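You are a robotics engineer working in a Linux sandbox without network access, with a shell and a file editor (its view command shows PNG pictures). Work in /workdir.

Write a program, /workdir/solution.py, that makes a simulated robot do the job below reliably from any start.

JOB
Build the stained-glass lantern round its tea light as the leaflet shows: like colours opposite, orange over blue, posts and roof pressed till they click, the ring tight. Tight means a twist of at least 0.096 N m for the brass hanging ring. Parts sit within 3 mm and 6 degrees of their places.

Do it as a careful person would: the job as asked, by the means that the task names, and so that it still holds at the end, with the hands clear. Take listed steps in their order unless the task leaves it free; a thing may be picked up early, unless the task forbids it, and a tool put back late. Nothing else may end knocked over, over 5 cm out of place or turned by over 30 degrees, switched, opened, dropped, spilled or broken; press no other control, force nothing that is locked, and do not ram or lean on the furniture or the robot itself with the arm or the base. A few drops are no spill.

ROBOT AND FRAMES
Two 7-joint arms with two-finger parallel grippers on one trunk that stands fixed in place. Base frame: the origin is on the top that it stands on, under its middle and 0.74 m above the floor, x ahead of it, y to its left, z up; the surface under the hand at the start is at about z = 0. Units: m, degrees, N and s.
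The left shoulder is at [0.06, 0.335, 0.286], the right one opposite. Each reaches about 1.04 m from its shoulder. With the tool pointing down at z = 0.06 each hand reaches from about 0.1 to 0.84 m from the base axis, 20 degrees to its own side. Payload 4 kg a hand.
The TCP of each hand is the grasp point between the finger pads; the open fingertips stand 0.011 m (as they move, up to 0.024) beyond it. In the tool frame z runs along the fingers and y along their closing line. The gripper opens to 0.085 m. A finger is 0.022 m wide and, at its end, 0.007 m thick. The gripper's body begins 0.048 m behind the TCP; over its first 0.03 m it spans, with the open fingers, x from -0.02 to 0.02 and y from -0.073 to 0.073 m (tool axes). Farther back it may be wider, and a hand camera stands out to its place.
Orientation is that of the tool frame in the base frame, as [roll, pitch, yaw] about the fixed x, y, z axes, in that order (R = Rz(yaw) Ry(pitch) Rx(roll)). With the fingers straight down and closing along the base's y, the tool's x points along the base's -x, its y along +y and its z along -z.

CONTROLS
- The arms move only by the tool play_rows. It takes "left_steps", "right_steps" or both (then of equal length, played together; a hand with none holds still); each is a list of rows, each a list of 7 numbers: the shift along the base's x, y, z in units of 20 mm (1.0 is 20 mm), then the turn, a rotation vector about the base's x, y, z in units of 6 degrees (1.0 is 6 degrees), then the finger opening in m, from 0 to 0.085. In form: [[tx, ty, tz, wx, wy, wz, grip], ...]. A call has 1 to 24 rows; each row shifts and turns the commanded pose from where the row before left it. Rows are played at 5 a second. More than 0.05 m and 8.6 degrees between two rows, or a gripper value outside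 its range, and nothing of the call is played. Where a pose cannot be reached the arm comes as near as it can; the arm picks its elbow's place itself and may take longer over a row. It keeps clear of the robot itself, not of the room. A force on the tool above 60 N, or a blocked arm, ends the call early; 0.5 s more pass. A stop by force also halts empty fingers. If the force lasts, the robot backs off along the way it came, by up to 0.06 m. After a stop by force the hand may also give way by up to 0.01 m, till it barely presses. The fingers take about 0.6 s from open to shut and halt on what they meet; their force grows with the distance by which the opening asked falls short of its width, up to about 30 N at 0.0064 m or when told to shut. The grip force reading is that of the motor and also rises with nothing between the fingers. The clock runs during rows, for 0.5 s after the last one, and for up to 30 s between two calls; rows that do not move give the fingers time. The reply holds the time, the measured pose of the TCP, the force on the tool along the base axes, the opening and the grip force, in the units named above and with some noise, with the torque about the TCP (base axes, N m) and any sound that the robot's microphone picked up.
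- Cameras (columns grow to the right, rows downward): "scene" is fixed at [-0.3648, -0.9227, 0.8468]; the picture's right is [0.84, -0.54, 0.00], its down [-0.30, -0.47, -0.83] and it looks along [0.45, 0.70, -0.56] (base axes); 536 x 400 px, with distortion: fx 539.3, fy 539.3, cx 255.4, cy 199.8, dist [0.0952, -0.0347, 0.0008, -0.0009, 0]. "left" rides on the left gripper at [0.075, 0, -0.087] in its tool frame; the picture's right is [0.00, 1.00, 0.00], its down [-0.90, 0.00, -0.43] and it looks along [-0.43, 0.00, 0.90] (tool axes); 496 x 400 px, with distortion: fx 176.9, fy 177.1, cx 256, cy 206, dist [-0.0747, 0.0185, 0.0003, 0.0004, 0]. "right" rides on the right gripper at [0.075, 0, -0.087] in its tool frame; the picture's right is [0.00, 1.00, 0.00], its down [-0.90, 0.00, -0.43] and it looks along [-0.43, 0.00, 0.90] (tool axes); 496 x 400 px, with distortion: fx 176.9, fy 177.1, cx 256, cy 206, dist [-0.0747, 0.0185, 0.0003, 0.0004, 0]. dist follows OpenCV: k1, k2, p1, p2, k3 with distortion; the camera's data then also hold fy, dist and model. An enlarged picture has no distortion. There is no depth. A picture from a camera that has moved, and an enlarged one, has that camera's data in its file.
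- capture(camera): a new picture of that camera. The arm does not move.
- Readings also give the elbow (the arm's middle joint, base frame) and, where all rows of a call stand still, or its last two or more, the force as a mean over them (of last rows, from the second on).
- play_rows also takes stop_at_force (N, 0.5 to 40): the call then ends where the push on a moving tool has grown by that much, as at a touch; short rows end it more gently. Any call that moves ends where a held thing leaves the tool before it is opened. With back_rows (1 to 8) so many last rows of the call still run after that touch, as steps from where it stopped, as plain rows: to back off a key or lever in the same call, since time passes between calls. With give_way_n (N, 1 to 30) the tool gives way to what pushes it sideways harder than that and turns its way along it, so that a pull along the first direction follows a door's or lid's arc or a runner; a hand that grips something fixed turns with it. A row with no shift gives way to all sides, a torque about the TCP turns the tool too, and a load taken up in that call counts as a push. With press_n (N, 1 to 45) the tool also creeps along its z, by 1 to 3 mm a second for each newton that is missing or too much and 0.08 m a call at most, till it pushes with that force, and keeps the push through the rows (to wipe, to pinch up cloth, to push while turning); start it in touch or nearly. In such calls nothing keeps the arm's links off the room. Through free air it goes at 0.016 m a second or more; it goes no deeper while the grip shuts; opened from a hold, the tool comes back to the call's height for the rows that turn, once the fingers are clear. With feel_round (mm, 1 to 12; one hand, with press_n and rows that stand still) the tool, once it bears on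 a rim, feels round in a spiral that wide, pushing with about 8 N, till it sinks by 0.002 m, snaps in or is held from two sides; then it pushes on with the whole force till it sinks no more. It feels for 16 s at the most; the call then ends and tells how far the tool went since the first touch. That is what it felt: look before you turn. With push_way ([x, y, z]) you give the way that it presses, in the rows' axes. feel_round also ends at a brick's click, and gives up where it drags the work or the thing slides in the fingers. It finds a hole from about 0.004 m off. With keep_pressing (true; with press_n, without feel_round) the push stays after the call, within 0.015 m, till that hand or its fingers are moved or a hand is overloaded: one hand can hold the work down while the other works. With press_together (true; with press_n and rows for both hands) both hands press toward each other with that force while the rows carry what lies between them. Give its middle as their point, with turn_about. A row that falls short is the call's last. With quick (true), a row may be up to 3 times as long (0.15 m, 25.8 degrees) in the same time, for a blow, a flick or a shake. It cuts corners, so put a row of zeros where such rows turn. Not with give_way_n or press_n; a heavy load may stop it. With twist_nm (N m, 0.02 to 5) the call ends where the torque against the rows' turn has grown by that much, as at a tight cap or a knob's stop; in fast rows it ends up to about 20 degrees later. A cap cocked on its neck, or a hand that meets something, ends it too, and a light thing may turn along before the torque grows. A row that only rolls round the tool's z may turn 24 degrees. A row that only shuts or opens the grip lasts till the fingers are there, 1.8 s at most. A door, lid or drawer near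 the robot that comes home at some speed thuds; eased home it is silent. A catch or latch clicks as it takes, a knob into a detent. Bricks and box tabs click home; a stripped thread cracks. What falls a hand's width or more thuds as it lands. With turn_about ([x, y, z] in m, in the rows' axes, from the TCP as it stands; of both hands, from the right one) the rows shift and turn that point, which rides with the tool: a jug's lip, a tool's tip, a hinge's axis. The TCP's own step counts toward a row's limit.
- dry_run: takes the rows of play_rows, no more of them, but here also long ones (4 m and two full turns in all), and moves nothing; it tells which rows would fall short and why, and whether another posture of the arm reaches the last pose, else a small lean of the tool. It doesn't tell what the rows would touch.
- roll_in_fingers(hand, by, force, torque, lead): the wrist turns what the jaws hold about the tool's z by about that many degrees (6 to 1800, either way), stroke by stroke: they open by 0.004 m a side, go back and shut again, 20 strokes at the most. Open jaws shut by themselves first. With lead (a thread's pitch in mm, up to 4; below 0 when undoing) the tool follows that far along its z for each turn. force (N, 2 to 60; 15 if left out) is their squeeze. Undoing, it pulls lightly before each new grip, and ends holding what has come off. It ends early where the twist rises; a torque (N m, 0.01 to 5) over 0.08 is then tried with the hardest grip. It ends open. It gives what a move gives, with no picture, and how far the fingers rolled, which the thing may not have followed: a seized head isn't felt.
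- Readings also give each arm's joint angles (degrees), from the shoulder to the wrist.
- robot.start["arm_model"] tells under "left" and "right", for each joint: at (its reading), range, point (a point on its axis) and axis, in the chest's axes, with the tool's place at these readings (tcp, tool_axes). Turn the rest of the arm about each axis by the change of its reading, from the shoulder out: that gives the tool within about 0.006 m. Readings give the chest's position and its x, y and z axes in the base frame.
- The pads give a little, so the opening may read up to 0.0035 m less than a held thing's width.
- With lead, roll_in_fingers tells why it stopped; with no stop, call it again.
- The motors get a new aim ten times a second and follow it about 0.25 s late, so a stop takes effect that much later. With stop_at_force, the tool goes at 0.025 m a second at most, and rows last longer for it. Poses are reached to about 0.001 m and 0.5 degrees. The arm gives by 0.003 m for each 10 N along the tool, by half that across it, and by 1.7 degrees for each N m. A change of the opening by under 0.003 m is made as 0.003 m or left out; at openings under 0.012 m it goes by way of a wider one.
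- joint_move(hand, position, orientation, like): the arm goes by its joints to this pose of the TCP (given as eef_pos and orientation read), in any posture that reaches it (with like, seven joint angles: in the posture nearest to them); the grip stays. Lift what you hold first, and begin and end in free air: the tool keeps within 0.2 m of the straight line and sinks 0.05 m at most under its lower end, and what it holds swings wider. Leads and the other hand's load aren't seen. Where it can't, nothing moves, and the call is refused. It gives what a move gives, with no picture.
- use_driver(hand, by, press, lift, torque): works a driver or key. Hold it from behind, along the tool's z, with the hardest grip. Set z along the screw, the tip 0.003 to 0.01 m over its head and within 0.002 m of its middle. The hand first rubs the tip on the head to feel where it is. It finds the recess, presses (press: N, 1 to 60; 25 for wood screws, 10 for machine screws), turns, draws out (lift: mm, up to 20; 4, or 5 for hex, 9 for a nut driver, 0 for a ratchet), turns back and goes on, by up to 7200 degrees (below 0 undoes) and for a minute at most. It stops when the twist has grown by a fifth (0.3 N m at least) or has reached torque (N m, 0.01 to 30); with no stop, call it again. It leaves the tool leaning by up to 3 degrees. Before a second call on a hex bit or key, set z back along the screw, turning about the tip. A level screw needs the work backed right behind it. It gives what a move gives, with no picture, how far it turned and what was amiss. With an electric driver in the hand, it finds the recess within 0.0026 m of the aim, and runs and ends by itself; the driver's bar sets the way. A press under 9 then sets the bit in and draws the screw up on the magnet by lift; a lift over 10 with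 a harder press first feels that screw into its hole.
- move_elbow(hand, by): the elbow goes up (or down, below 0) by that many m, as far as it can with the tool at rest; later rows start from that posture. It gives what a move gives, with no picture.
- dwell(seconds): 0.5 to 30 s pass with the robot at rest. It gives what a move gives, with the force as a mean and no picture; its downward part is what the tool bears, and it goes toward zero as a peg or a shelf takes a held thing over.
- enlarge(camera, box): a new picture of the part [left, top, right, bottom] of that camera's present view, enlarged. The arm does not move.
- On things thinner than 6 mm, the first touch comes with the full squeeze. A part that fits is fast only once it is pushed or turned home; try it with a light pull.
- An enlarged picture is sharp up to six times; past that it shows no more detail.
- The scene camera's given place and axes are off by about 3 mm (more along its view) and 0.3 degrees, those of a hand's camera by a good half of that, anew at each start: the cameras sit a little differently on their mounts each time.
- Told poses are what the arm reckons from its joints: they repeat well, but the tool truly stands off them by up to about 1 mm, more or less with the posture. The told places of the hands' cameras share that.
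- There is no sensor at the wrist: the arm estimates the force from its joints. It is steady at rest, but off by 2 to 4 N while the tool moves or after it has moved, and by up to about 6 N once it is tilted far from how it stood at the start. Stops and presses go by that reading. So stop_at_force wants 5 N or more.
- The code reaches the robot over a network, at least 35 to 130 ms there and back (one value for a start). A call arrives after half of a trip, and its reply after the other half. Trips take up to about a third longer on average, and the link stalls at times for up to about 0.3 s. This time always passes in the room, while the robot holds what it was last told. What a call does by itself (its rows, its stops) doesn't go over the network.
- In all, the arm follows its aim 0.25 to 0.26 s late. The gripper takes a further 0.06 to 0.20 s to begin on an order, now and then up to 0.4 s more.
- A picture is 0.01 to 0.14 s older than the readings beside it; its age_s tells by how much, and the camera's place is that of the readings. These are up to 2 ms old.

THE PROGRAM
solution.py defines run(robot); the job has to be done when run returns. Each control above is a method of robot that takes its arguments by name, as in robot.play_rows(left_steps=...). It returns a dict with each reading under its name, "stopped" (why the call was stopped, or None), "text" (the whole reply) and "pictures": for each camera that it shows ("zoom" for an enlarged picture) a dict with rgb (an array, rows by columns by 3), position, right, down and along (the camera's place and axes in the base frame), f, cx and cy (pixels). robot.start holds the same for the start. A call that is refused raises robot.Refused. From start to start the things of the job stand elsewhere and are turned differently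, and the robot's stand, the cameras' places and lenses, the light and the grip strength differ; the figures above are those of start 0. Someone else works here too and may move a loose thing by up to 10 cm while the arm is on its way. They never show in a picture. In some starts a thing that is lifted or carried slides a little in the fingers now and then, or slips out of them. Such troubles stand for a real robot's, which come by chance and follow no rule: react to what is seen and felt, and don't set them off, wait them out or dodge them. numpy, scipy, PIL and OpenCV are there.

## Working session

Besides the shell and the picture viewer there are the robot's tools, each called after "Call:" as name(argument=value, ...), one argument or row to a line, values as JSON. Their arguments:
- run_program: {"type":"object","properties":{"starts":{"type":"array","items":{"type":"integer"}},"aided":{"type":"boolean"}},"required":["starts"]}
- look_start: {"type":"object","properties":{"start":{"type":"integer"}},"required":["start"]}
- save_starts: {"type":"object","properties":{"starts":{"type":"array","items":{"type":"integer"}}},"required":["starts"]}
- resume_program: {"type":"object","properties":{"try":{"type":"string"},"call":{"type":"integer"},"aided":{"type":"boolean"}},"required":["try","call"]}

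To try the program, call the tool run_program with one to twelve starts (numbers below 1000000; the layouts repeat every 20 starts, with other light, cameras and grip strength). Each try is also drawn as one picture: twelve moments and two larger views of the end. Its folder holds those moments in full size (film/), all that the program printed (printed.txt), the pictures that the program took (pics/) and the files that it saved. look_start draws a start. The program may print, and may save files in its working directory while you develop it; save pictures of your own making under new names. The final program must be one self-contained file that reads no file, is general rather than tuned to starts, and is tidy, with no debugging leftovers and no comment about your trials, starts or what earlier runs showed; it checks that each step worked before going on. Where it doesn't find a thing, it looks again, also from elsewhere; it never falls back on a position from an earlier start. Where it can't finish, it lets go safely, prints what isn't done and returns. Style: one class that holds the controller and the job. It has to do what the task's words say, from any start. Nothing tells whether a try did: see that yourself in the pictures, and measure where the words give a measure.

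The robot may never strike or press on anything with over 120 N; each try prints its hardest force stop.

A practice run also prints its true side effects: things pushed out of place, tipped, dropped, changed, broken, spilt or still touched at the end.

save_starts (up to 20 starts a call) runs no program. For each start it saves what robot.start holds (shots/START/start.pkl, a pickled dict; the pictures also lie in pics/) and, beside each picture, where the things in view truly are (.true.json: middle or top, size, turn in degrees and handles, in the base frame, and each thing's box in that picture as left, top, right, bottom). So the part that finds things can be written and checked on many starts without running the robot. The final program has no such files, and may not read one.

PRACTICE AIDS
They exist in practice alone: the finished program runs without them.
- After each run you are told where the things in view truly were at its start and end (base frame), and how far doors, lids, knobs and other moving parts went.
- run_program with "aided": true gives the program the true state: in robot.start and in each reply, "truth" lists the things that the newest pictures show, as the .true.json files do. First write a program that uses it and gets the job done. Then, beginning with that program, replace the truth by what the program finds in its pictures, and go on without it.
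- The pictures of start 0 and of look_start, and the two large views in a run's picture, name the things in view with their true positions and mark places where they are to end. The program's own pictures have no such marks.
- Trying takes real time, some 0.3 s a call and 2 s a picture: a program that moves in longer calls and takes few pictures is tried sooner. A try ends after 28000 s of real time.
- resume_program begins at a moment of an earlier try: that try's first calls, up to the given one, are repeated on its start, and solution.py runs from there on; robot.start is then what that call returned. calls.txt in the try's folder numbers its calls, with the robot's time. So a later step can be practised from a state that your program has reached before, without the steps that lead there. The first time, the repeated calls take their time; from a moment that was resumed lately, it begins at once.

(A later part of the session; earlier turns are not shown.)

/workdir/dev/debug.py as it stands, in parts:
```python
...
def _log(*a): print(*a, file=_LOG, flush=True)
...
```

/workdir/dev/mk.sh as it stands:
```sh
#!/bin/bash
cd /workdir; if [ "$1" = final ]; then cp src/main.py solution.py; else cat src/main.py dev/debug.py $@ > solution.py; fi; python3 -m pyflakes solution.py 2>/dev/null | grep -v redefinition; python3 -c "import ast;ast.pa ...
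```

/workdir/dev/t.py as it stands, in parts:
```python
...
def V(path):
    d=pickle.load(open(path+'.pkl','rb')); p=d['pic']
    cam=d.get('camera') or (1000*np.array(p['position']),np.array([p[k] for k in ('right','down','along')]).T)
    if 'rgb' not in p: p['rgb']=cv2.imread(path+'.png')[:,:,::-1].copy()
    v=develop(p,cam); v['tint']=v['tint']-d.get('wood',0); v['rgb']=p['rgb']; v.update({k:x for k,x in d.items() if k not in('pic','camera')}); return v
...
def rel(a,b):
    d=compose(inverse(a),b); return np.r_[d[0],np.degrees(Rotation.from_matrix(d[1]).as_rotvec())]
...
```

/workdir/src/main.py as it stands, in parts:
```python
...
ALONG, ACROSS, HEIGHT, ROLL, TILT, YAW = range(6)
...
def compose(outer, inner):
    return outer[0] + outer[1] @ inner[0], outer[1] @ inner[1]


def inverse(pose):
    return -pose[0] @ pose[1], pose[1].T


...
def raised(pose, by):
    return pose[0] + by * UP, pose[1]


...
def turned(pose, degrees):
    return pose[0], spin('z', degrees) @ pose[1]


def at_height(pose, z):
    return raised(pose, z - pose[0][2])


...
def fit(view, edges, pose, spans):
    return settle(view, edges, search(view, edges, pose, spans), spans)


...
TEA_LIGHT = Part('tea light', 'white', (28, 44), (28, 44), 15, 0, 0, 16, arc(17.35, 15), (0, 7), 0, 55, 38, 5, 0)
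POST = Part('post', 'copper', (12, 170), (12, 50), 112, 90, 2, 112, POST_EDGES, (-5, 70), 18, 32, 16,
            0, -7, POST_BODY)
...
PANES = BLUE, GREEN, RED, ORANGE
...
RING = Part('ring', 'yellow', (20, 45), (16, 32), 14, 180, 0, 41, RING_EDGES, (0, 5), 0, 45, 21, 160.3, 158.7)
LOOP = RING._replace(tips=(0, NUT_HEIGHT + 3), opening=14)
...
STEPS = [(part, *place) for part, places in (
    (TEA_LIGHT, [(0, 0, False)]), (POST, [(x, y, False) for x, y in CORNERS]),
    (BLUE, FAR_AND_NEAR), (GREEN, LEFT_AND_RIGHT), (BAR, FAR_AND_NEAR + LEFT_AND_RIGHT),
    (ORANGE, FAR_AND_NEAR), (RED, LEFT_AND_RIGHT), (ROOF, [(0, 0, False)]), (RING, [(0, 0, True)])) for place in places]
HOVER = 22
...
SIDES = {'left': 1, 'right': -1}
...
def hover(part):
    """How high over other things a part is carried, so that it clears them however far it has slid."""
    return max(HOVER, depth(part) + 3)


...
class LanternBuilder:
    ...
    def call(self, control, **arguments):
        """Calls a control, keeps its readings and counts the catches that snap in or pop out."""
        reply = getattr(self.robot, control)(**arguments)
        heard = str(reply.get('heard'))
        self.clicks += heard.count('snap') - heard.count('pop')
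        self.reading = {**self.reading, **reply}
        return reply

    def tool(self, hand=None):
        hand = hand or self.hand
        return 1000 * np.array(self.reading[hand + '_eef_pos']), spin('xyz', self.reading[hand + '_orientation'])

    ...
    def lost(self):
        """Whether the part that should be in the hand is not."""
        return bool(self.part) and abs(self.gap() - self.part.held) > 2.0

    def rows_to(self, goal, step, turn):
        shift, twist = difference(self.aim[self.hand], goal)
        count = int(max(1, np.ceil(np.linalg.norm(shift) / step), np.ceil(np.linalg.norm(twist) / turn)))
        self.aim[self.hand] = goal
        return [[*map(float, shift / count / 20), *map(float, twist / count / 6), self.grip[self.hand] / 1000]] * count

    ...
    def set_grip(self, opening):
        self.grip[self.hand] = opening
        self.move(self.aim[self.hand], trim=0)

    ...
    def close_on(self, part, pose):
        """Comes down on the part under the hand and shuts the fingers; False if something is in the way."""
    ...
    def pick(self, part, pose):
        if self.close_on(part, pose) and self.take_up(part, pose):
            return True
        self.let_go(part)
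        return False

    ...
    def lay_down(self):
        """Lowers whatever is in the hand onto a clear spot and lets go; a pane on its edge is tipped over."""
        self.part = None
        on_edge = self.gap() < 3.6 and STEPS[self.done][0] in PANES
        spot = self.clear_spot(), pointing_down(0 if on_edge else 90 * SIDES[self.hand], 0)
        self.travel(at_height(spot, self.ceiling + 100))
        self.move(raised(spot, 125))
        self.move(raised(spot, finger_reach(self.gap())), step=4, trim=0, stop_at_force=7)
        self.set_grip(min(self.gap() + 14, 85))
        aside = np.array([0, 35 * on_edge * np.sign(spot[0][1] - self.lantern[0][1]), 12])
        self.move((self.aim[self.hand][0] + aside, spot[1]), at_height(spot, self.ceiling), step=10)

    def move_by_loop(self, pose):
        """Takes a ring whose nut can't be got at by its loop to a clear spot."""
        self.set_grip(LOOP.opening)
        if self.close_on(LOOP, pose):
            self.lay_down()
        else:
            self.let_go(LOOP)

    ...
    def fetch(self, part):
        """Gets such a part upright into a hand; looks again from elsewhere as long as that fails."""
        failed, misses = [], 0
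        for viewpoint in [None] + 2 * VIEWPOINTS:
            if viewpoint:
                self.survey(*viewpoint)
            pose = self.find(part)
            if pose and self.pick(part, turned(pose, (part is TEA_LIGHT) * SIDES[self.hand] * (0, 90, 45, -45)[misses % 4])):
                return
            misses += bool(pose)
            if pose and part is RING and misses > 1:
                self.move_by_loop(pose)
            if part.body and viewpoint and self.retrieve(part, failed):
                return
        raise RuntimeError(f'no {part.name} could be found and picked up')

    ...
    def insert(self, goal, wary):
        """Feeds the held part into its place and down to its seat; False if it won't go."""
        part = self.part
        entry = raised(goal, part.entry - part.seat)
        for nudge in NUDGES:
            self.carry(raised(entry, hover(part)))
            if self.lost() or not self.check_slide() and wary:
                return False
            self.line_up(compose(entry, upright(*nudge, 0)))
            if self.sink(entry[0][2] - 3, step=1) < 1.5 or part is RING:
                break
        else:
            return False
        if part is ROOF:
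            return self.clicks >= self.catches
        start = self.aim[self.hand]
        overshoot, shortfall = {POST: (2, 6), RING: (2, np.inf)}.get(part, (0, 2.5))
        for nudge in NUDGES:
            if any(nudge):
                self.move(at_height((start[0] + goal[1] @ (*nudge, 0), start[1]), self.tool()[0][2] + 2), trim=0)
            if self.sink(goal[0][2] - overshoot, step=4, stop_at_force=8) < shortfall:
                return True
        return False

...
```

```bash
cd /workdir; python3 - <<'E'
s=open('src/main.py').read()
def rep(a,b,n=1):
    global s
    assert s.count(a)==n,(a,s.count(a)); s=s.replace(a,b)
rep(" and STEPS[self.done][0] in PANES","")
rep('''        overshoot, shortfall = {POST: (2, 6), RING: (2, np.inf)}.get(part, (0, 2.5))
''','''        overshoot, shortfall = (2, 6) if part in (POST, RING) else (0, 2.5)
''')
rep("stop_at_force=8) < shortfall:","stop_at_force=8) < shortfall or part is RING:")
rep('''        self.set_grip(LOOP.opening)
        if self.close_on(LOOP''','''        self.grip[self.hand] = LOOP.opening
        if self.close_on(LOOP''')
rep('''            if pose and self.pick(part, turned(pose, (part is TEA_LIGHT) * SIDES[self.hand] * (0, 90, 45, -45)[misses % 4])):
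                return
''','''            if pose and part is TEA_LIGHT:
                pose = turned(pose, SIDES[self.hand] * (0, 90, 45, 135)[misses % 4])
            if pose and self.pick(part, pose):
                return
''')
open('src/main.py','w').write(s)
E
cat > /tmp/o.py <<'E'
import sys; sys.path.insert(0,'/workdir/dev')
from t import *
for run,ns in (('024_start22',(33,34,46)),('024_start10',(33,)),):
  for n in ns:
    g=glob.glob(f'/workdir/runs/{run}/p{n:03d}_*.png')[0]; v=V(g[:-4])
    if v['hold'] is None: continue
    load=compose(v['tool'],inverse(v['hold']))
    print(run,g.split('/')[-1],'plain',round(fit(v,POST.edges,load,{ACROSS:1.5})[1],2))
    for by in np.arange(5,42,10):
        p,q=fit(v,POST.edges,raised(load,-by),{ACROSS:1.5,HEIGHT:6}); print('   ',by,rel(load,p),round(q,2))
    if n==33:
      for by in np.arange(5,42,10):
        p,q=fit(v,POST.edges,raised(load,-by),{ALONG:8,ACROSS:1.5,HEIGHT:6}); print('  free ',by,rel(load,p),round(q,2))
E
python3 /tmp/o.py
```

```text
024_start22 p033_03_check_slide.png plain 0.13
    5 [-0.03  1.    0.66  0.    0.    0.  ] 0.15
    15 [ -0.08  -0.02 -12.07   0.     0.     0.  ] 0.13
    25 [ -0.13   1.02 -27.51   0.     0.     0.  ] 0.15
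    35 [ -0.18  -0.25 -39.65   0.     0.     0.  ] 0.17
  free  5 [-4.68  0.89  0.72  0.    0.    0.  ] 0.17
  free  15 [ -5.37   0.09 -25.64   0.     0.     0.  ] 0.43
  free  25 [ -5.31   0.09 -25.85   0.     0.     0.  ] 0.42
  free  35 [ -5.22   0.09 -26.46   0.     0.     0.  ] 0.45
024_start22 p034_03_check_slide.png plain 0.15
    5 [0.01 0.99 0.39 0.   0.   0.  ] 0.17
    15 [  0.03  -0.1  -12.32   0.     0.     0.  ] 0.13
    25 [  0.04   1.02 -26.76   0.     0.     0.  ] 0.16
    35 [  0.06  -0.29 -40.46   0.     0.     0.  ] 0.14
024_start22 p046_03_check_slide.png plain 0.67
    5 [ 0.01 -0.01 -0.    0.    0.    0.  ] 0.67
    15 [  0.03   0.05 -14.15   0.     0.     0.  ] 0.34
    25 [  0.04   0.04 -23.     0.     0.     0.  ] 0.3
    35 [  0.06   0.05 -36.83   0.     0.     0.  ] 0.31
024_start10 p033_03_check_slide.png plain 0.38
    5 [-0.03 -0.06 -2.39  0.    0.    0.  ] 0.68
    15 [ -0.08  -0.18 -12.7    0.     0.     0.  ] 0.33
    25 [ -0.13  -0.21 -26.72   0.     0.     0.  ] 0.28
    35 [ -0.18  -0.2  -41.25   0.     0.     0.  ] 0.27
  free  5 [ 0.5  -0.1  -3.86  0.    0.    0.  ] 0.68
  free  15 [ 0.87 -0.1  -4.43  0.    0.    0.  ] 0.7
  free  25 [  0.23  -0.22 -18.02   0.     0.     0.  ] 0.35
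  free  35 [  0.2   -0.2  -27.55   0.     0.     0.  ] 0.29
```

```bash
cd /workdir; cat > dev/h1.py <<'E'


# ======== practice: let chosen parts fall on the way, by opening the fingers
class Dropper(Dev):
    plan = {}
    def fly(self, goal):
        if self.part and self.where[-2:] == ('sight', 'travel') and self.plan.get(self.done):
            self.plan[self.done] -= 1
            start = self.aim[self.hand]
            level = max(goal[0][2], self.ceiling + self.hold[0][2] + hover(self.part) - HOVER)
            up = self.rows_to(at_height(start, level), 40, 8) + self.rows_to(at_height(start, level), 40, 8)
            rows = up + self.rows_to(at_height(goal, level), 40, 8)
            k = int(self.rng.integers(1, len(up) + 1) if self.rng.random() < FAR else self.rng.integers(len(up), max(len(up) + 1, len(rows) - 2)))
            rows = [list(r) for r in rows[:k + 2]]
            for r in rows[k:]: r[6] = (self.part.held + 4) / 1000
            r = self.call('play_rows', **{self.hand + '_steps': rows}); self.aim[self.hand] = self.tool()
            self.call('play_rows', **{self.hand + '_steps': [[0, 0, 0, 0, 0, 0, 0]]})
            _log(f'  !! DROP step {self.done} {self.part.name} row {k} of {len(up)} up; foot {self.load()[0]} heard {r.get("heard")}')
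            if self.lost(): return False
        return super().fly(goal)
def run(robot):
    d = Dropper(robot)
    seed = int(abs(robot.start['left_eef_pos'][0]) * 1e5) % 1000
    d.rng = np.random.default_rng(seed + SALT)
    d.plan = {i: int(d.rng.random() < p) for i, p in enumerate(CHANCES)}
    del STEPS[len(CHANCES):]
    print('drops at', [i for i, n in d.plan.items() if n])
    try:
        d.run()
    except Exception:
        print(_tb.format_exc()[-900:])
    print('t', d.reading['t'], 'calls', d.calls, 'pictures', d.n, 'clicks', d.clicks)
E
cat > /tmp/plan.py <<'E'
SALT = 1; FAR = 0.8
CHANCES = [0.6, 0.5, 0.5, 0.5, 0.5]
E
dev/mk.sh dev/h1.py /tmp/plan.py
```

```text
(no output)
```

Call:
run_program(
  starts=[0,1,2,3,4,5,6,7,8,9,10,11],
  aided=true,
)

```text
start 0: the program ran to its end; ended at 681 s after 386 calls; force stops 0; side effects: none; picture: runs/025_start0/film.png
truly, at the start (base frame, m): white tea light middle [0.32, 0.2, 0.023], turned -90.0 degrees; tall blue pane middle [0.213, 0.065, 0.045], turned 0.0 degrees; grey glazing bar middle [0.213, 0.245, 0.028], turned 0.0 degrees; short orange pane middle [0.213, -0.165, 0.035], turned 0.0 degrees; tall blue pane middle [0.213, 0.11, 0.045], turned 0.0 degrees; grey glazing bar middle [0.213, 0.285, 0.028], turned 0.0 degrees; short orange pane middle [0.213, -0.21, 0.035], turned 0.0 degrees; tall green pane middle [0.213, 0.155, 0.045], turned 0.0 degrees; grey glazing bar middle [0.213, 0.325, 0.028], turned 0.0 degrees; short red pane middle [0.213, -0.255, 0.035], turned 0.0 degrees; tall green pane middle [0.213, 0.2, 0.045], turned 0.0 degrees; grey glazing bar middle [0.213, 0.365, 0.028], turned 0.0 degrees; short red pane middle [0.213, -0.3, 0.035],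 turned 0.0 degrees; grooved lantern post middle [0.273, -0.365, 0.073], turned -90.0 degrees; grooved lantern post middle [0.273, -0.425, 0.073], turned -90.0 degrees; grooved lantern post middle [0.217, -0.365, 0.073], turned -90.0 degrees
truly, at the end (base frame, m): white tea light middle [0.23, -0.051, 0.037], turned -90.0 degrees; tall blue pane middle [0.213, 0.065, 0.045], turned 0.0 degrees; grey glazing bar middle [0.213, 0.245, 0.028], turned 0.0 degrees; short orange pane middle [0.213, -0.165, 0.035], turned 0.0 degrees; tall blue pane middle [0.213, 0.11, 0.045], turned 0.0 degrees; grey glazing bar middle [0.213, 0.285, 0.028], turned 0.0 degrees; short orange pane middle [0.212, -0.21, 0.035], turned 0.0 degrees; tall green pane middle [0.213, 0.155, 0.045], turned 0.0 degrees; grey glazing bar middle [0.213, 0.325, 0.028], turned 0.0 degrees; short red pane middle [0.212, -0.255, 0.035], turned 0.0 degrees; tall green pane middle [0.213, 0.2, 0.045], turned 0.0 degrees; grey glazing bar middle [0.213, 0.365, 0.028], turned 0.0 degrees; short red pane middle [0.213, -0.3, 0.035], turned 0.0 degrees; grooved lantern post middle [0.188, -0.008, 0.077], turned 1.0 degrees; grooved lantern post middle [0.188, -0.092, 0.077], turned -90.0 degrees; grooved lantern post middle [0.272, -0.008, 0.077], turned -91.0 degrees
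drops at [1, 2, 4]
The lantern is built.
t 681.2 calls 386 pictures 83 clicks 4

start 1: the program ran to its end; ended at 435 s after 274 calls; force stops 0; side effects: none; picture: runs/025_start1/film.png
truly, at the start (base frame, m): white tea light middle [0.32, 0.2, 0.023], turned -90.0 degrees; tall blue pane middle [0.213, 0.065, 0.045], turned 0.0 degrees; grey glazing bar middle [0.213, 0.245, 0.028], turned 0.0 degrees; short orange pane middle [0.213, -0.165, 0.035], turned 0.0 degrees; tall blue pane middle [0.213, 0.11, 0.045], turned 0.0 degrees; grey glazing bar middle [0.213, 0.285, 0.028], turned 0.0 degrees; short orange pane middle [0.213, -0.21, 0.035], turned 0.0 degrees; tall green pane middle [0.213, 0.155, 0.045], turned 0.0 degrees; grey glazing bar middle [0.213, 0.325, 0.028], turned 0.0 degrees; short red pane middle [0.213, -0.255, 0.035], turned 0.0 degrees; tall green pane middle [0.213, 0.2, 0.045], turned 0.0 degrees; grey glazing bar middle [0.213, 0.365, 0.028], turned 0.0 degrees; short red pane middle [0.213, -0.3, 0.035], turned 0.0 degrees; grooved lantern post middle [0.273, -0.365, 0.073], turned -90.0 degrees; grooved lantern post middle [0.273, -0.425, 0.073], turned -90.0 degrees; grooved lantern post middle [0.217, -0.365, 0.073], turned -90.0 degrees
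truly, at the end (base frame, m): white tea light middle [0.23, -0.05, 0.037], turned -90.0 degrees; tall blue pane middle [0.213, 0.065, 0.045], turned 0.0 degrees; grey glazing bar middle [0.213, 0.245, 0.028], turned 0.0 degrees; short orange pane middle [0.213, -0.165, 0.035], turned 0.0 degrees; tall blue pane middle [0.213, 0.11, 0.045], turned 0.0 degrees; grey glazing bar middle [0.213, 0.285, 0.028], turned 0.0 degrees; short orange pane middle [0.213, -0.21, 0.035], turned 0.0 degrees; tall green pane middle [0.213, 0.155, 0.045], turned 0.0 degrees; grey glazing bar middle [0.213, 0.325, 0.028], turned 0.0 degrees; short red pane middle [0.213, -0.255, 0.035], turned 0.0 degrees; tall green pane middle [0.213, 0.2, 0.045], turned 0.0 degrees; grey glazing bar middle [0.213, 0.365, 0.028], turned 0.0 degrees; short red pane middle [0.213, -0.3, 0.035], turned 0.0 degrees; grooved lantern post middle [0.272, -0.007, 0.077], turned -90.0 degrees; grooved lantern post middle [0.188, -0.007, 0.077], turned -90.0 degrees; grooved lantern post middle [0.272, -0.091, 0.077], turned -90.0 degrees
drops at [0, 4]
The lantern is built.
t 434.6 calls 274 pictures 58 clicks 4

start 2: the program ran to its end; ended at 846 s after 552 calls; force stops 0; side effects: none; picture: runs/025_start2/film.png
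truly, at the start (base frame, m): white tea light middle [0.32, 0.2, 0.023], turned -90.0 degrees; tall blue pane middle [0.213, 0.065, 0.045], turned 0.0 degrees; grey glazing bar middle [0.213, 0.245, 0.028], turned 0.0 degrees; short orange pane middle [0.213, -0.165, 0.035], turned 0.0 degrees; tall blue pane middle [0.213, 0.11, 0.045], turned 0.0 degrees; grey glazing bar middle [0.213, 0.285, 0.028], turned 0.0 degrees; short orange pane middle [0.213, -0.21, 0.035], turned 0.0 degrees; tall green pane middle [0.213, 0.155, 0.045], turned 0.0 degrees; grey glazing bar middle [0.213, 0.325, 0.028], turned 0.0 degrees; short red pane middle [0.213, -0.255, 0.035], turned 0.0 degrees; tall green pane middle [0.213, 0.2, 0.045], turned 0.0 degrees; grey glazing bar middle [0.213, 0.365, 0.028], turned 0.0 degrees; short red pane middle [0.213, -0.3, 0.035], turned 0.0 degrees; grooved lantern post middle [0.273, -0.365, 0.073], turned -90.0 degrees; grooved lantern post middle [0.273, -0.425, 0.073], turned -90.0 degrees; grooved lantern post middle [0.217, -0.365, 0.073], turned -90.0 degrees
truly, at the end (base frame, m): white tea light middle [0.229, -0.05, 0.037], turned -89.0 degrees; tall blue pane middle [0.213, 0.065, 0.045], turned 0.0 degrees; grey glazing bar middle [0.213, 0.245, 0.028], turned 0.0 degrees; short orange pane middle [0.213, -0.165, 0.035], turned 0.0 degrees; tall blue pane middle [0.213, 0.11, 0.045], turned 0.0 degrees; grey glazing bar middle [0.213, 0.285, 0.028], turned 0.0 degrees; short orange pane middle [0.213, -0.21, 0.035], turned 0.0 degrees; tall green pane middle [0.213, 0.155, 0.045], turned 0.0 degrees; grey glazing bar middle [0.213, 0.325, 0.028], turned 0.0 degrees; short red pane middle [0.213, -0.255, 0.035], turned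 0.0 degrees; tall green pane middle [0.213, 0.2, 0.045], turned 0.0 degrees; grey glazing bar middle [0.213, 0.365, 0.028], turned 0.0 degrees; short red pane middle [0.213, -0.3, 0.035], turned 0.0 degrees; grooved lantern post middle [0.188, -0.008, 0.077], turned 180.0 degrees; grooved lantern post middle [0.188, -0.092, 0.077], turned -90.0 degrees; grooved lantern post middle [0.272, -0.008, 0.077], turned -89.0 degrees
drops at [0, 1, 2, 3]
The lantern is built.
t 845.7 calls 552 pictures 116 clicks 4

start 3: the program ran to its end; ended at 474 s after 283 calls; force stops 0; side effects: none; picture: runs/025_start3/film.png
truly, at the start (base frame, m): white tea light middle [0.32, 0.2, 0.023], turned -90.0 degrees; tall blue pane middle [0.213, 0.065, 0.045], turned 0.0 degrees; grey glazing bar middle [0.213, 0.245, 0.028], turned 0.0 degrees; short orange pane middle [0.213, -0.165, 0.035], turned 0.0 degrees; tall blue pane middle [0.213, 0.11, 0.045], turned 0.0 degrees; grey glazing bar middle [0.213, 0.285, 0.028], turned 0.0 degrees; short orange pane middle [0.213, -0.21, 0.035], turned 0.0 degrees; tall green pane middle [0.213, 0.155, 0.045], turned 0.0 degrees; grey glazing bar middle [0.213, 0.325, 0.028], turned 0.0 degrees; short red pane middle [0.213, -0.255, 0.035], turned 0.0 degrees; tall green pane middle [0.213, 0.2, 0.045], turned 0.0 degrees; grey glazing bar middle [0.213, 0.365, 0.028], turned 0.0 degrees; short red pane middle [0.213, -0.3, 0.035], turned 0.0 degrees; grooved lantern post middle [0.273, -0.365, 0.073], turned -90.0 degrees; grooved lantern post middle [0.273, -0.425, 0.073], turned -90.0 degrees; grooved lantern post middle [0.217, -0.365, 0.073], turned -90.0 degrees
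truly, at the end (base frame, m): white tea light middle [0.23, -0.051, 0.037], turned -90.0 degrees; tall blue pane middle [0.213, 0.065, 0.045], turned 0.0 degrees; grey glazing bar middle [0.213, 0.245, 0.028], turned 0.0 degrees; short orange pane middle [0.213, -0.165, 0.035], turned 0.0 degrees; tall blue pane middle [0.213, 0.11, 0.045], turned 0.0 degrees; grey glazing bar middle [0.213, 0.285, 0.028], turned 0.0 degrees; short orange pane middle [0.213, -0.21, 0.035], turned 0.0 degrees; tall green pane middle [0.213, 0.155, 0.045], turned 0.0 degrees; grey glazing bar middle [0.213, 0.325, 0.028], turned 0.0 degrees; short red pane middle [0.213, -0.255, 0.035], turned 0.0 degrees; tall green pane middle [0.213, 0.2, 0.045], turned 0.0 degrees; grey glazing bar middle [0.213, 0.365, 0.028], turned 0.0 degrees; short red pane middle [0.212, -0.3, 0.035], turned 0.0 degrees; grooved lantern post middle [0.188, -0.093, 0.077], turned 89.0 degrees; grooved lantern post middle [0.272, -0.092, 0.077], turned -90.0 degrees; grooved lantern post middle [0.272, -0.008, 0.077], turned -91.0 degrees
drops at [0, 1]
The lantern is built.
t 474.4 calls 283 pictures 61 clicks 4

start 4: the program ran to its end; ended at 600 s after 360 calls; force stops 0; side effects: none; picture: runs/025_start4/film.png
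truly, at the start (base frame, m): white tea light middle [0.32, 0.2, 0.023], turned -90.0 degrees; tall blue pane middle [0.213, 0.065, 0.045], turned 0.0 degrees; grey glazing bar middle [0.213, 0.245, 0.028], turned 0.0 degrees; short orange pane middle [0.213, -0.165, 0.035], turned 0.0 degrees; tall blue pane middle [0.213, 0.11, 0.045], turned 0.0 degrees; grey glazing bar middle [0.213, 0.285, 0.028], turned 0.0 degrees; short orange pane middle [0.213, -0.21, 0.035], turned 0.0 degrees; tall green pane middle [0.213, 0.155, 0.045], turned 0.0 degrees; grey glazing bar middle [0.213, 0.325, 0.028], turned 0.0 degrees; short red pane middle [0.213, -0.255, 0.035], turned 0.0 degrees; tall green pane middle [0.213, 0.2, 0.045], turned 0.0 degrees; grey glazing bar middle [0.213, 0.365, 0.028], turned 0.0 degrees; short red pane middle [0.213, -0.3, 0.035], turned 0.0 degrees; grooved lantern post middle [0.273, -0.365, 0.073], turned -90.0 degrees; grooved lantern post middle [0.273, -0.425, 0.073], turned -90.0 degrees; grooved lantern post middle [0.217, -0.365, 0.073], turned -90.0 degrees
truly, at the end (base frame, m): white tea light middle [0.23, -0.049, 0.037], turned -90.0 degrees; tall blue pane middle [0.213, 0.065, 0.045], turned 0.0 degrees; grey glazing bar middle [0.213, 0.245, 0.028], turned 0.0 degrees; short orange pane middle [0.213, -0.165, 0.035], turned 0.0 degrees; tall blue pane middle [0.213, 0.11, 0.045], turned 0.0 degrees; grey glazing bar middle [0.213, 0.285, 0.028], turned 0.0 degrees; short orange pane middle [0.213, -0.21, 0.035], turned 0.0 degrees; tall green pane middle [0.213, 0.155, 0.045], turned 0.0 degrees; grey glazing bar middle [0.213, 0.325, 0.028], turned 0.0 degrees; short red pane middle [0.213, -0.255, 0.035], turned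 0.0 degrees; tall green pane middle [0.213, 0.2, 0.045], turned 0.0 degrees; grey glazing bar middle [0.213, 0.365, 0.028], turned 0.0 degrees; short red pane middle [0.213, -0.3, 0.035], turned 0.0 degrees; grooved lantern post middle [0.188, -0.008, 0.077], turned 0.0 degrees; grooved lantern post middle [0.272, -0.007, 0.077], turned -90.0 degrees; grooved lantern post middle [0.188, -0.092, 0.077], turned 0.0 degrees
drops at [0, 1, 3]
The lantern is built.
t 600.1 calls 360 pictures 78 clicks 4

start 5: the program ran to its end; ended at 514 s after 325 calls; force stops 0; side effects: none; picture: runs/025_start5/film.png
truly, at the start (base frame, m): white tea light middle [0.32, 0.2, 0.023], turned -90.0 degrees; tall blue pane middle [0.213, 0.065, 0.045], turned 0.0 degrees; grey glazing bar middle [0.213, 0.245, 0.028], turned 0.0 degrees; short orange pane middle [0.213, -0.165, 0.035], turned 0.0 degrees; tall blue pane middle [0.213, 0.11, 0.045], turned 0.0 degrees; grey glazing bar middle [0.213, 0.285, 0.028], turned 0.0 degrees; short orange pane middle [0.213, -0.21, 0.035], turned 0.0 degrees; tall green pane middle [0.213, 0.155, 0.045], turned 0.0 degrees; grey glazing bar middle [0.213, 0.325, 0.028], turned 0.0 degrees; short red pane middle [0.213, -0.255, 0.035], turned 0.0 degrees; tall green pane middle [0.213, 0.2, 0.045], turned 0.0 degrees; grey glazing bar middle [0.213, 0.365, 0.028], turned 0.0 degrees; short red pane middle [0.213, -0.3, 0.035], turned 0.0 degrees; grooved lantern post middle [0.273, -0.365, 0.073], turned -90.0 degrees; grooved lantern post middle [0.273, -0.425, 0.073], turned -90.0 degrees; grooved lantern post middle [0.217, -0.365, 0.073], turned -90.0 degrees
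truly, at the end (base frame, m): white tea light middle [0.231, -0.05, 0.037], turned -90.0 degrees; tall blue pane middle [0.213, 0.065, 0.045], turned 0.0 degrees; grey glazing bar middle [0.213, 0.245, 0.028], turned 0.0 degrees; short orange pane middle [0.213, -0.165, 0.035], turned 0.0 degrees; tall blue pane middle [0.213, 0.11, 0.045], turned 0.0 degrees; grey glazing bar middle [0.213, 0.285, 0.028], turned 0.0 degrees; short orange pane middle [0.213, -0.21, 0.035], turned 0.0 degrees; tall green pane middle [0.213, 0.155, 0.045], turned 0.0 degrees; grey glazing bar middle [0.213, 0.325, 0.028], turned 0.0 degrees; short red pane middle [0.213, -0.255, 0.035], turned 0.0 degrees; tall green pane middle [0.213, 0.2, 0.045], turned 0.0 degrees; grey glazing bar middle [0.213, 0.365, 0.028], turned 0.0 degrees; short red pane middle [0.213, -0.3, 0.035], turned 0.0 degrees; grooved lantern post middle [0.188, -0.092, 0.077], turned 90.0 degrees; grooved lantern post middle [0.272, -0.092, 0.077], turned -90.0 degrees; grooved lantern post middle [0.272, -0.008, 0.077], turned -90.0 degrees
drops at [1, 4]
The lantern is built.
t 514.0 calls 325 pictures 64 clicks 4

start 6: the program ran to its end; ended at 325 s after 234 calls; force stops 0; side effects: none; picture: runs/025_start6/film.png
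truly, at the start (base frame, m): white tea light middle [0.32, 0.2, 0.023], turned -90.0 degrees; tall blue pane middle [0.213, 0.065, 0.045], turned 0.0 degrees; grey glazing bar middle [0.213, 0.245, 0.028], turned 0.0 degrees; short orange pane middle [0.213, -0.165, 0.035], turned 0.0 degrees; tall blue pane middle [0.213, 0.11, 0.045], turned 0.0 degrees; grey glazing bar middle [0.213, 0.285, 0.028], turned 0.0 degrees; short orange pane middle [0.213, -0.21, 0.035], turned 0.0 degrees; tall green pane middle [0.213, 0.155, 0.045], turned 0.0 degrees; grey glazing bar middle [0.213, 0.325, 0.028], turned 0.0 degrees; short red pane middle [0.213, -0.255, 0.035], turned 0.0 degrees; tall green pane middle [0.213, 0.2, 0.045], turned 0.0 degrees; grey glazing bar middle [0.213, 0.365, 0.028], turned 0.0 degrees; short red pane middle [0.213, -0.3, 0.035], turned 0.0 degrees; grooved lantern post middle [0.273, -0.365, 0.073], turned -90.0 degrees; grooved lantern post middle [0.273, -0.425, 0.073], turned -90.0 degrees; grooved lantern post middle [0.217, -0.365, 0.073], turned -90.0 degrees
truly, at the end (base frame, m): white tea light middle [0.23, -0.05, 0.037], turned -90.0 degrees; tall blue pane middle [0.213, 0.065, 0.045], turned 0.0 degrees; grey glazing bar middle [0.213, 0.245, 0.028], turned 0.0 degrees; short orange pane middle [0.213, -0.165, 0.035], turned 0.0 degrees; tall blue pane middle [0.213, 0.11, 0.045], turned 0.0 degrees; grey glazing bar middle [0.213, 0.285, 0.028], turned 0.0 degrees; short orange pane middle [0.213, -0.21, 0.035], turned 0.0 degrees; tall green pane middle [0.213, 0.155, 0.045], turned 0.0 degrees; grey glazing bar middle [0.213, 0.325, 0.028], turned 0.0 degrees; short red pane middle [0.213, -0.255, 0.035], turned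 0.0 degrees; tall green pane middle [0.213, 0.2, 0.045], turned 0.0 degrees; grey glazing bar middle [0.213, 0.365, 0.028], turned 0.0 degrees; short red pane middle [0.213, -0.3, 0.035], turned 0.0 degrees; grooved lantern post middle [0.188, -0.091, 0.077], turned -90.0 degrees; grooved lantern post middle [0.272, -0.091, 0.077], turned -90.0 degrees; grooved lantern post middle [0.272, -0.007, 0.077], turned -90.0 degrees
drops at [0, 1]
The lantern is built.
t 325.2 calls 234 pictures 50 clicks 4

start 7: the program ran to its end; ended at 1141 s after 609 calls; force stops 0; side effects: none; picture: runs/025_start7/film.png
truly, at the start (base frame, m): white tea light middle [0.32, 0.2, 0.023], turned -90.0 degrees; tall blue pane middle [0.213, 0.065, 0.045], turned 0.0 degrees; grey glazing bar middle [0.213, 0.245, 0.028], turned 0.0 degrees; short orange pane middle [0.213, -0.165, 0.035], turned 0.0 degrees; tall blue pane middle [0.213, 0.11, 0.045], turned 0.0 degrees; grey glazing bar middle [0.213, 0.285, 0.028], turned 0.0 degrees; short orange pane middle [0.213, -0.21, 0.035], turned 0.0 degrees; tall green pane middle [0.213, 0.155, 0.045], turned 0.0 degrees; grey glazing bar middle [0.213, 0.325, 0.028], turned 0.0 degrees; short red pane middle [0.213, -0.255, 0.035], turned 0.0 degrees; tall green pane middle [0.213, 0.2, 0.045], turned 0.0 degrees; grey glazing bar middle [0.213, 0.365, 0.028], turned 0.0 degrees; short red pane middle [0.213, -0.3, 0.035], turned 0.0 degrees; grooved lantern post middle [0.273, -0.365, 0.073], turned -90.0 degrees; grooved lantern post middle [0.273, -0.425, 0.073], turned -90.0 degrees; grooved lantern post middle [0.217, -0.365, 0.073], turned -90.0 degrees
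truly, at the end (base frame, m): white tea light middle [0.23, -0.051, 0.037], turned -83.0 degrees; tall blue pane middle [0.213, 0.065, 0.045], turned 0.0 degrees; grey glazing bar middle [0.213, 0.245, 0.028], turned 0.0 degrees; short orange pane middle [0.213, -0.165, 0.035], turned 0.0 degrees; tall blue pane middle [0.213, 0.11, 0.045], turned 0.0 degrees; grey glazing bar middle [0.213, 0.285, 0.028], turned 0.0 degrees; short orange pane middle [0.213, -0.21, 0.035], turned 0.0 degrees; tall green pane middle [0.213, 0.155, 0.045], turned 0.0 degrees; grey glazing bar middle [0.213, 0.325, 0.028], turned 0.0 degrees; short red pane middle [0.213, -0.255, 0.035], turned 0.0 degrees; tall green pane middle [0.213, 0.2, 0.045], turned 0.0 degrees; grey glazing bar middle [0.213, 0.365, 0.028], turned 0.0 degrees; short red pane middle [0.213, -0.3, 0.035], turned 0.0 degrees; grooved lantern post middle [0.272, -0.092, 0.077], turned -91.0 degrees; grooved lantern post middle [0.188, -0.008, 0.077], turned -90.0 degrees; grooved lantern post middle [0.272, -0.008, 0.077], turned -90.0 degrees
drops at [1, 2, 3, 4]
The lantern is built.
t 1141.3 calls 609 pictures 130 clicks 4

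start 8: the program ran to its end; ended at 316 s after 195 calls; force stops 0; side effects: none; picture: runs/025_start8/film.png
truly, at the start (base frame, m): white tea light middle [0.32, 0.2, 0.023], turned -90.0 degrees; tall blue pane middle [0.213, 0.065, 0.045], turned 0.0 degrees; grey glazing bar middle [0.213, 0.245, 0.028], turned 0.0 degrees; short orange pane middle [0.213, -0.165, 0.035], turned 0.0 degrees; tall blue pane middle [0.213, 0.11, 0.045], turned 0.0 degrees; grey glazing bar middle [0.213, 0.285, 0.028], turned 0.0 degrees; short orange pane middle [0.213, -0.21, 0.035], turned 0.0 degrees; tall green pane middle [0.213, 0.155, 0.045], turned 0.0 degrees; grey glazing bar middle [0.213, 0.325, 0.028], turned 0.0 degrees; short red pane middle [0.213, -0.255, 0.035], turned 0.0 degrees; tall green pane middle [0.213, 0.2, 0.045], turned 0.0 degrees; grey glazing bar middle [0.213, 0.365, 0.028], turned 0.0 degrees; short red pane middle [0.213, -0.3, 0.035], turned 0.0 degrees; grooved lantern post middle [0.273, -0.365, 0.073], turned -90.0 degrees; grooved lantern post middle [0.273, -0.425, 0.073], turned -90.0 degrees; grooved lantern post middle [0.217, -0.365, 0.073], turned -90.0 degrees
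truly, at the end (base frame, m): white tea light middle [0.23, -0.05, 0.037], turned -90.0 degrees; tall blue pane middle [0.213, 0.065, 0.045], turned 0.0 degrees; grey glazing bar middle [0.213, 0.245, 0.028], turned 0.0 degrees; short orange pane middle [0.213, -0.165, 0.035], turned 0.0 degrees; tall blue pane middle [0.213, 0.11, 0.045], turned 0.0 degrees; grey glazing bar middle [0.213, 0.285, 0.028], turned 0.0 degrees; short orange pane middle [0.213, -0.21, 0.035], turned 0.0 degrees; tall green pane middle [0.213, 0.155, 0.045], turned 0.0 degrees; grey glazing bar middle [0.213, 0.325, 0.028], turned 0.0 degrees; short red pane middle [0.213, -0.255, 0.035], turned 0.0 degrees; tall green pane middle [0.213, 0.2, 0.045], turned 0.0 degrees; grey glazing bar middle [0.213, 0.365, 0.028], turned 0.0 degrees; short red pane middle [0.213, -0.3, 0.035], turned 0.0 degrees; grooved lantern post middle [0.206, -0.322, 0.023], turned 88.0 degrees; grooved lantern post middle [0.272, -0.008, 0.077], turned -90.0 degrees; grooved lantern post middle [0.325, 0.095, 0.023], turned 0.0 degrees
drops at [1, 3]
Stopped: the left hand was held up on its way.
Not done: post, post.
t 316.4 calls 195 pictures 41 clicks 2

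start 9: the program ran to its end; ended at 899 s after 479 calls; force stops 0; side effects: none; picture: runs/025_start9/film.png
truly, at the start (base frame, m): white tea light middle [0.32, 0.2, 0.023], turned -90.0 degrees; tall blue pane middle [0.213, 0.065, 0.045], turned 0.0 degrees; grey glazing bar middle [0.213, 0.245, 0.028], turned 0.0 degrees; short orange pane middle [0.213, -0.165, 0.035], turned 0.0 degrees; tall blue pane middle [0.213, 0.11, 0.045], turned 0.0 degrees; grey glazing bar middle [0.213, 0.285, 0.028], turned 0.0 degrees; short orange pane middle [0.213, -0.21, 0.035], turned 0.0 degrees; tall green pane middle [0.213, 0.155, 0.045], turned 0.0 degrees; grey glazing bar middle [0.213, 0.325, 0.028], turned 0.0 degrees; short red pane middle [0.213, -0.255, 0.035], turned 0.0 degrees; tall green pane middle [0.213, 0.2, 0.045], turned 0.0 degrees; grey glazing bar middle [0.213, 0.365, 0.028], turned 0.0 degrees; short red pane middle [0.213, -0.3, 0.035], turned 0.0 degrees; grooved lantern post middle [0.273, -0.365, 0.073], turned -90.0 degrees; grooved lantern post middle [0.273, -0.425, 0.073], turned -90.0 degrees; grooved lantern post middle [0.217, -0.365, 0.073], turned -90.0 degrees
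truly, at the end (base frame, m): white tea light middle [0.23, -0.05, 0.037], turned -82.0 degrees; tall blue pane middle [0.212, 0.065, 0.045], turned 0.0 degrees; grey glazing bar middle [0.213, 0.245, 0.028], turned 0.0 degrees; short orange pane middle [0.213, -0.165, 0.035], turned 0.0 degrees; tall blue pane middle [0.213, 0.11, 0.045], turned 0.0 degrees; grey glazing bar middle [0.213, 0.285, 0.028], turned 0.0 degrees; short orange pane middle [0.213, -0.21, 0.035], turned 0.0 degrees; tall green pane middle [0.213, 0.155, 0.045], turned 0.0 degrees; grey glazing bar middle [0.213, 0.325, 0.028], turned 0.0 degrees; short red pane middle [0.213, -0.255, 0.035], turned 0.0 degrees; tall green pane middle [0.213, 0.2, 0.045], turned 0.0 degrees; grey glazing bar middle [0.213, 0.365, 0.028], turned 0.0 degrees; short red pane middle [0.213, -0.3, 0.035], turned 0.0 degrees; grooved lantern post middle [0.272, -0.008, 0.077], turned -89.0 degrees; grooved lantern post middle [0.188, -0.092, 0.077], turned -90.0 degrees; grooved lantern post middle [0.272, -0.092, 0.077], turned -89.0 degrees
drops at [3, 4]
The lantern is built.
t 899.2 calls 479 pictures 85 clicks 4

start 10: the program ran to its end; ended at 295 s after 186 calls; force stops 0; side effects: none; picture: runs/025_start10/film.png
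truly, at the start (base frame, m): white tea light middle [0.32, 0.2, 0.023], turned -90.0 degrees; tall blue pane middle [0.213, 0.065, 0.045], turned 0.0 degrees; grey glazing bar middle [0.213, 0.245, 0.028], turned 0.0 degrees; short orange pane middle [0.213, -0.165, 0.035], turned 0.0 degrees; tall blue pane middle [0.213, 0.11, 0.045], turned 0.0 degrees; grey glazing bar middle [0.213, 0.285, 0.028], turned 0.0 degrees; short orange pane middle [0.213, -0.21, 0.035], turned 0.0 degrees; tall green pane middle [0.213, 0.155, 0.045], turned 0.0 degrees; grey glazing bar middle [0.213, 0.325, 0.028], turned 0.0 degrees; short red pane middle [0.213, -0.255, 0.035], turned 0.0 degrees; tall green pane middle [0.213, 0.2, 0.045], turned 0.0 degrees; grey glazing bar middle [0.213, 0.365, 0.028], turned 0.0 degrees; short red pane middle [0.213, -0.3, 0.035], turned 0.0 degrees; grooved lantern post middle [0.273, -0.365, 0.073], turned -90.0 degrees; grooved lantern post middle [0.273, -0.425, 0.073], turned -90.0 degrees; grooved lantern post middle [0.217, -0.365, 0.073], turned -90.0 degrees
truly, at the end (base frame, m): white tea light middle [0.23, -0.051, 0.037], turned -90.0 degrees; tall blue pane middle [0.213, 0.065, 0.045], turned 0.0 degrees; grey glazing bar middle [0.213, 0.245, 0.028], turned 0.0 degrees; short orange pane middle [0.213, -0.165, 0.035], turned 0.0 degrees; tall blue pane middle [0.213, 0.11, 0.045], turned 0.0 degrees; grey glazing bar middle [0.213, 0.285, 0.028], turned 0.0 degrees; short orange pane middle [0.213, -0.21, 0.035], turned 0.0 degrees; tall green pane middle [0.213, 0.155, 0.045], turned 0.0 degrees; grey glazing bar middle [0.213, 0.325, 0.028], turned 0.0 degrees; short red pane middle [0.213, -0.255, 0.035], turned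 0.0 degrees; tall green pane middle [0.213, 0.2, 0.045], turned 0.0 degrees; grey glazing bar middle [0.213, 0.365, 0.028], turned 0.0 degrees; short red pane middle [0.213, -0.3, 0.035], turned 0.0 degrees; grooved lantern post middle [0.342, -0.026, 0.023], turned -174.0 degrees; grooved lantern post middle [0.272, -0.092, 0.077], turned -90.0 degrees; grooved lantern post middle [0.272, -0.008, 0.077], turned -90.0 degrees
drops at [0, 1, 3, 4]
Stopped: the left hand was held up on its way.
Not done: post, post.
t 294.5 calls 186 pictures 42 clicks 2

start 11: the program ran to its end; ended at 531 s after 353 calls; force stops 0; side effects: none; picture: runs/025_start11/film.png
truly, at the start (base frame, m): white tea light middle [0.32, 0.2, 0.023], turned -90.0 degrees; tall blue pane middle [0.213, 0.065, 0.045], turned 0.0 degrees; grey glazing bar middle [0.213, 0.245, 0.028], turned 0.0 degrees; short orange pane middle [0.213, -0.165, 0.035], turned 0.0 degrees; tall blue pane middle [0.213, 0.11, 0.045], turned 0.0 degrees; grey glazing bar middle [0.213, 0.285, 0.028], turned 0.0 degrees; short orange pane middle [0.213, -0.21, 0.035], turned 0.0 degrees; tall green pane middle [0.213, 0.155, 0.045], turned 0.0 degrees; grey glazing bar middle [0.213, 0.325, 0.028], turned 0.0 degrees; short red pane middle [0.213, -0.255, 0.035], turned 0.0 degrees; tall green pane middle [0.213, 0.2, 0.045], turned 0.0 degrees; grey glazing bar middle [0.213, 0.365, 0.028], turned 0.0 degrees; short red pane middle [0.213, -0.3, 0.035], turned 0.0 degrees; grooved lantern post middle [0.273, -0.365, 0.073], turned -90.0 degrees; grooved lantern post middle [0.273, -0.425, 0.073], turned -90.0 degrees; grooved lantern post middle [0.217, -0.365, 0.073], turned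 -90.0 degrees
truly, at the end (base frame, m): white tea light middle [0.231, -0.05, 0.037], turned -90.0 degrees; tall blue pane middle [0.213, 0.065, 0.045], turned 0.0 degrees; grey glazing bar middle [0.213, 0.245, 0.028], turned 0.0 degrees; short orange pane middle [0.213, -0.165, 0.035], turned 0.0 degrees; tall blue pane middle [0.213, 0.11, 0.045], turned 0.0 degrees; grey glazing bar middle [0.213, 0.285, 0.028], turned 0.0 degrees; short orange pane middle [0.213, -0.21, 0.035], turned 0.0 degrees; tall green pane middle [0.213, 0.155, 0.045], turned 0.0 degrees; grey glazing bar middle [0.213, 0.325, 0.028], turned 0.0 degrees; short red pane middle [0.213, -0.255, 0.035], turned 0.0 degrees; tall green pane middle [0.213, 0.2, 0.045], turned 0.0 degrees; grey glazing bar middle [0.213, 0.365, 0.028], turned 0.0 degrees; short red pane middle [0.213, -0.3, 0.035], turned 0.0 degrees; grooved lantern post middle [0.272, -0.008, 0.077], turned -91.0 degrees; grooved lantern post middle [0.188, -0.008, 0.077], turned -90.0 degrees; grooved lantern post middle [0.272, -0.092, 0.077], turned -91.0 degrees
drops at [0, 4]
Stopped: no post could be found and picked up.
Not done: post.
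t 530.6 calls 353 pictures 118 clicks 3
```

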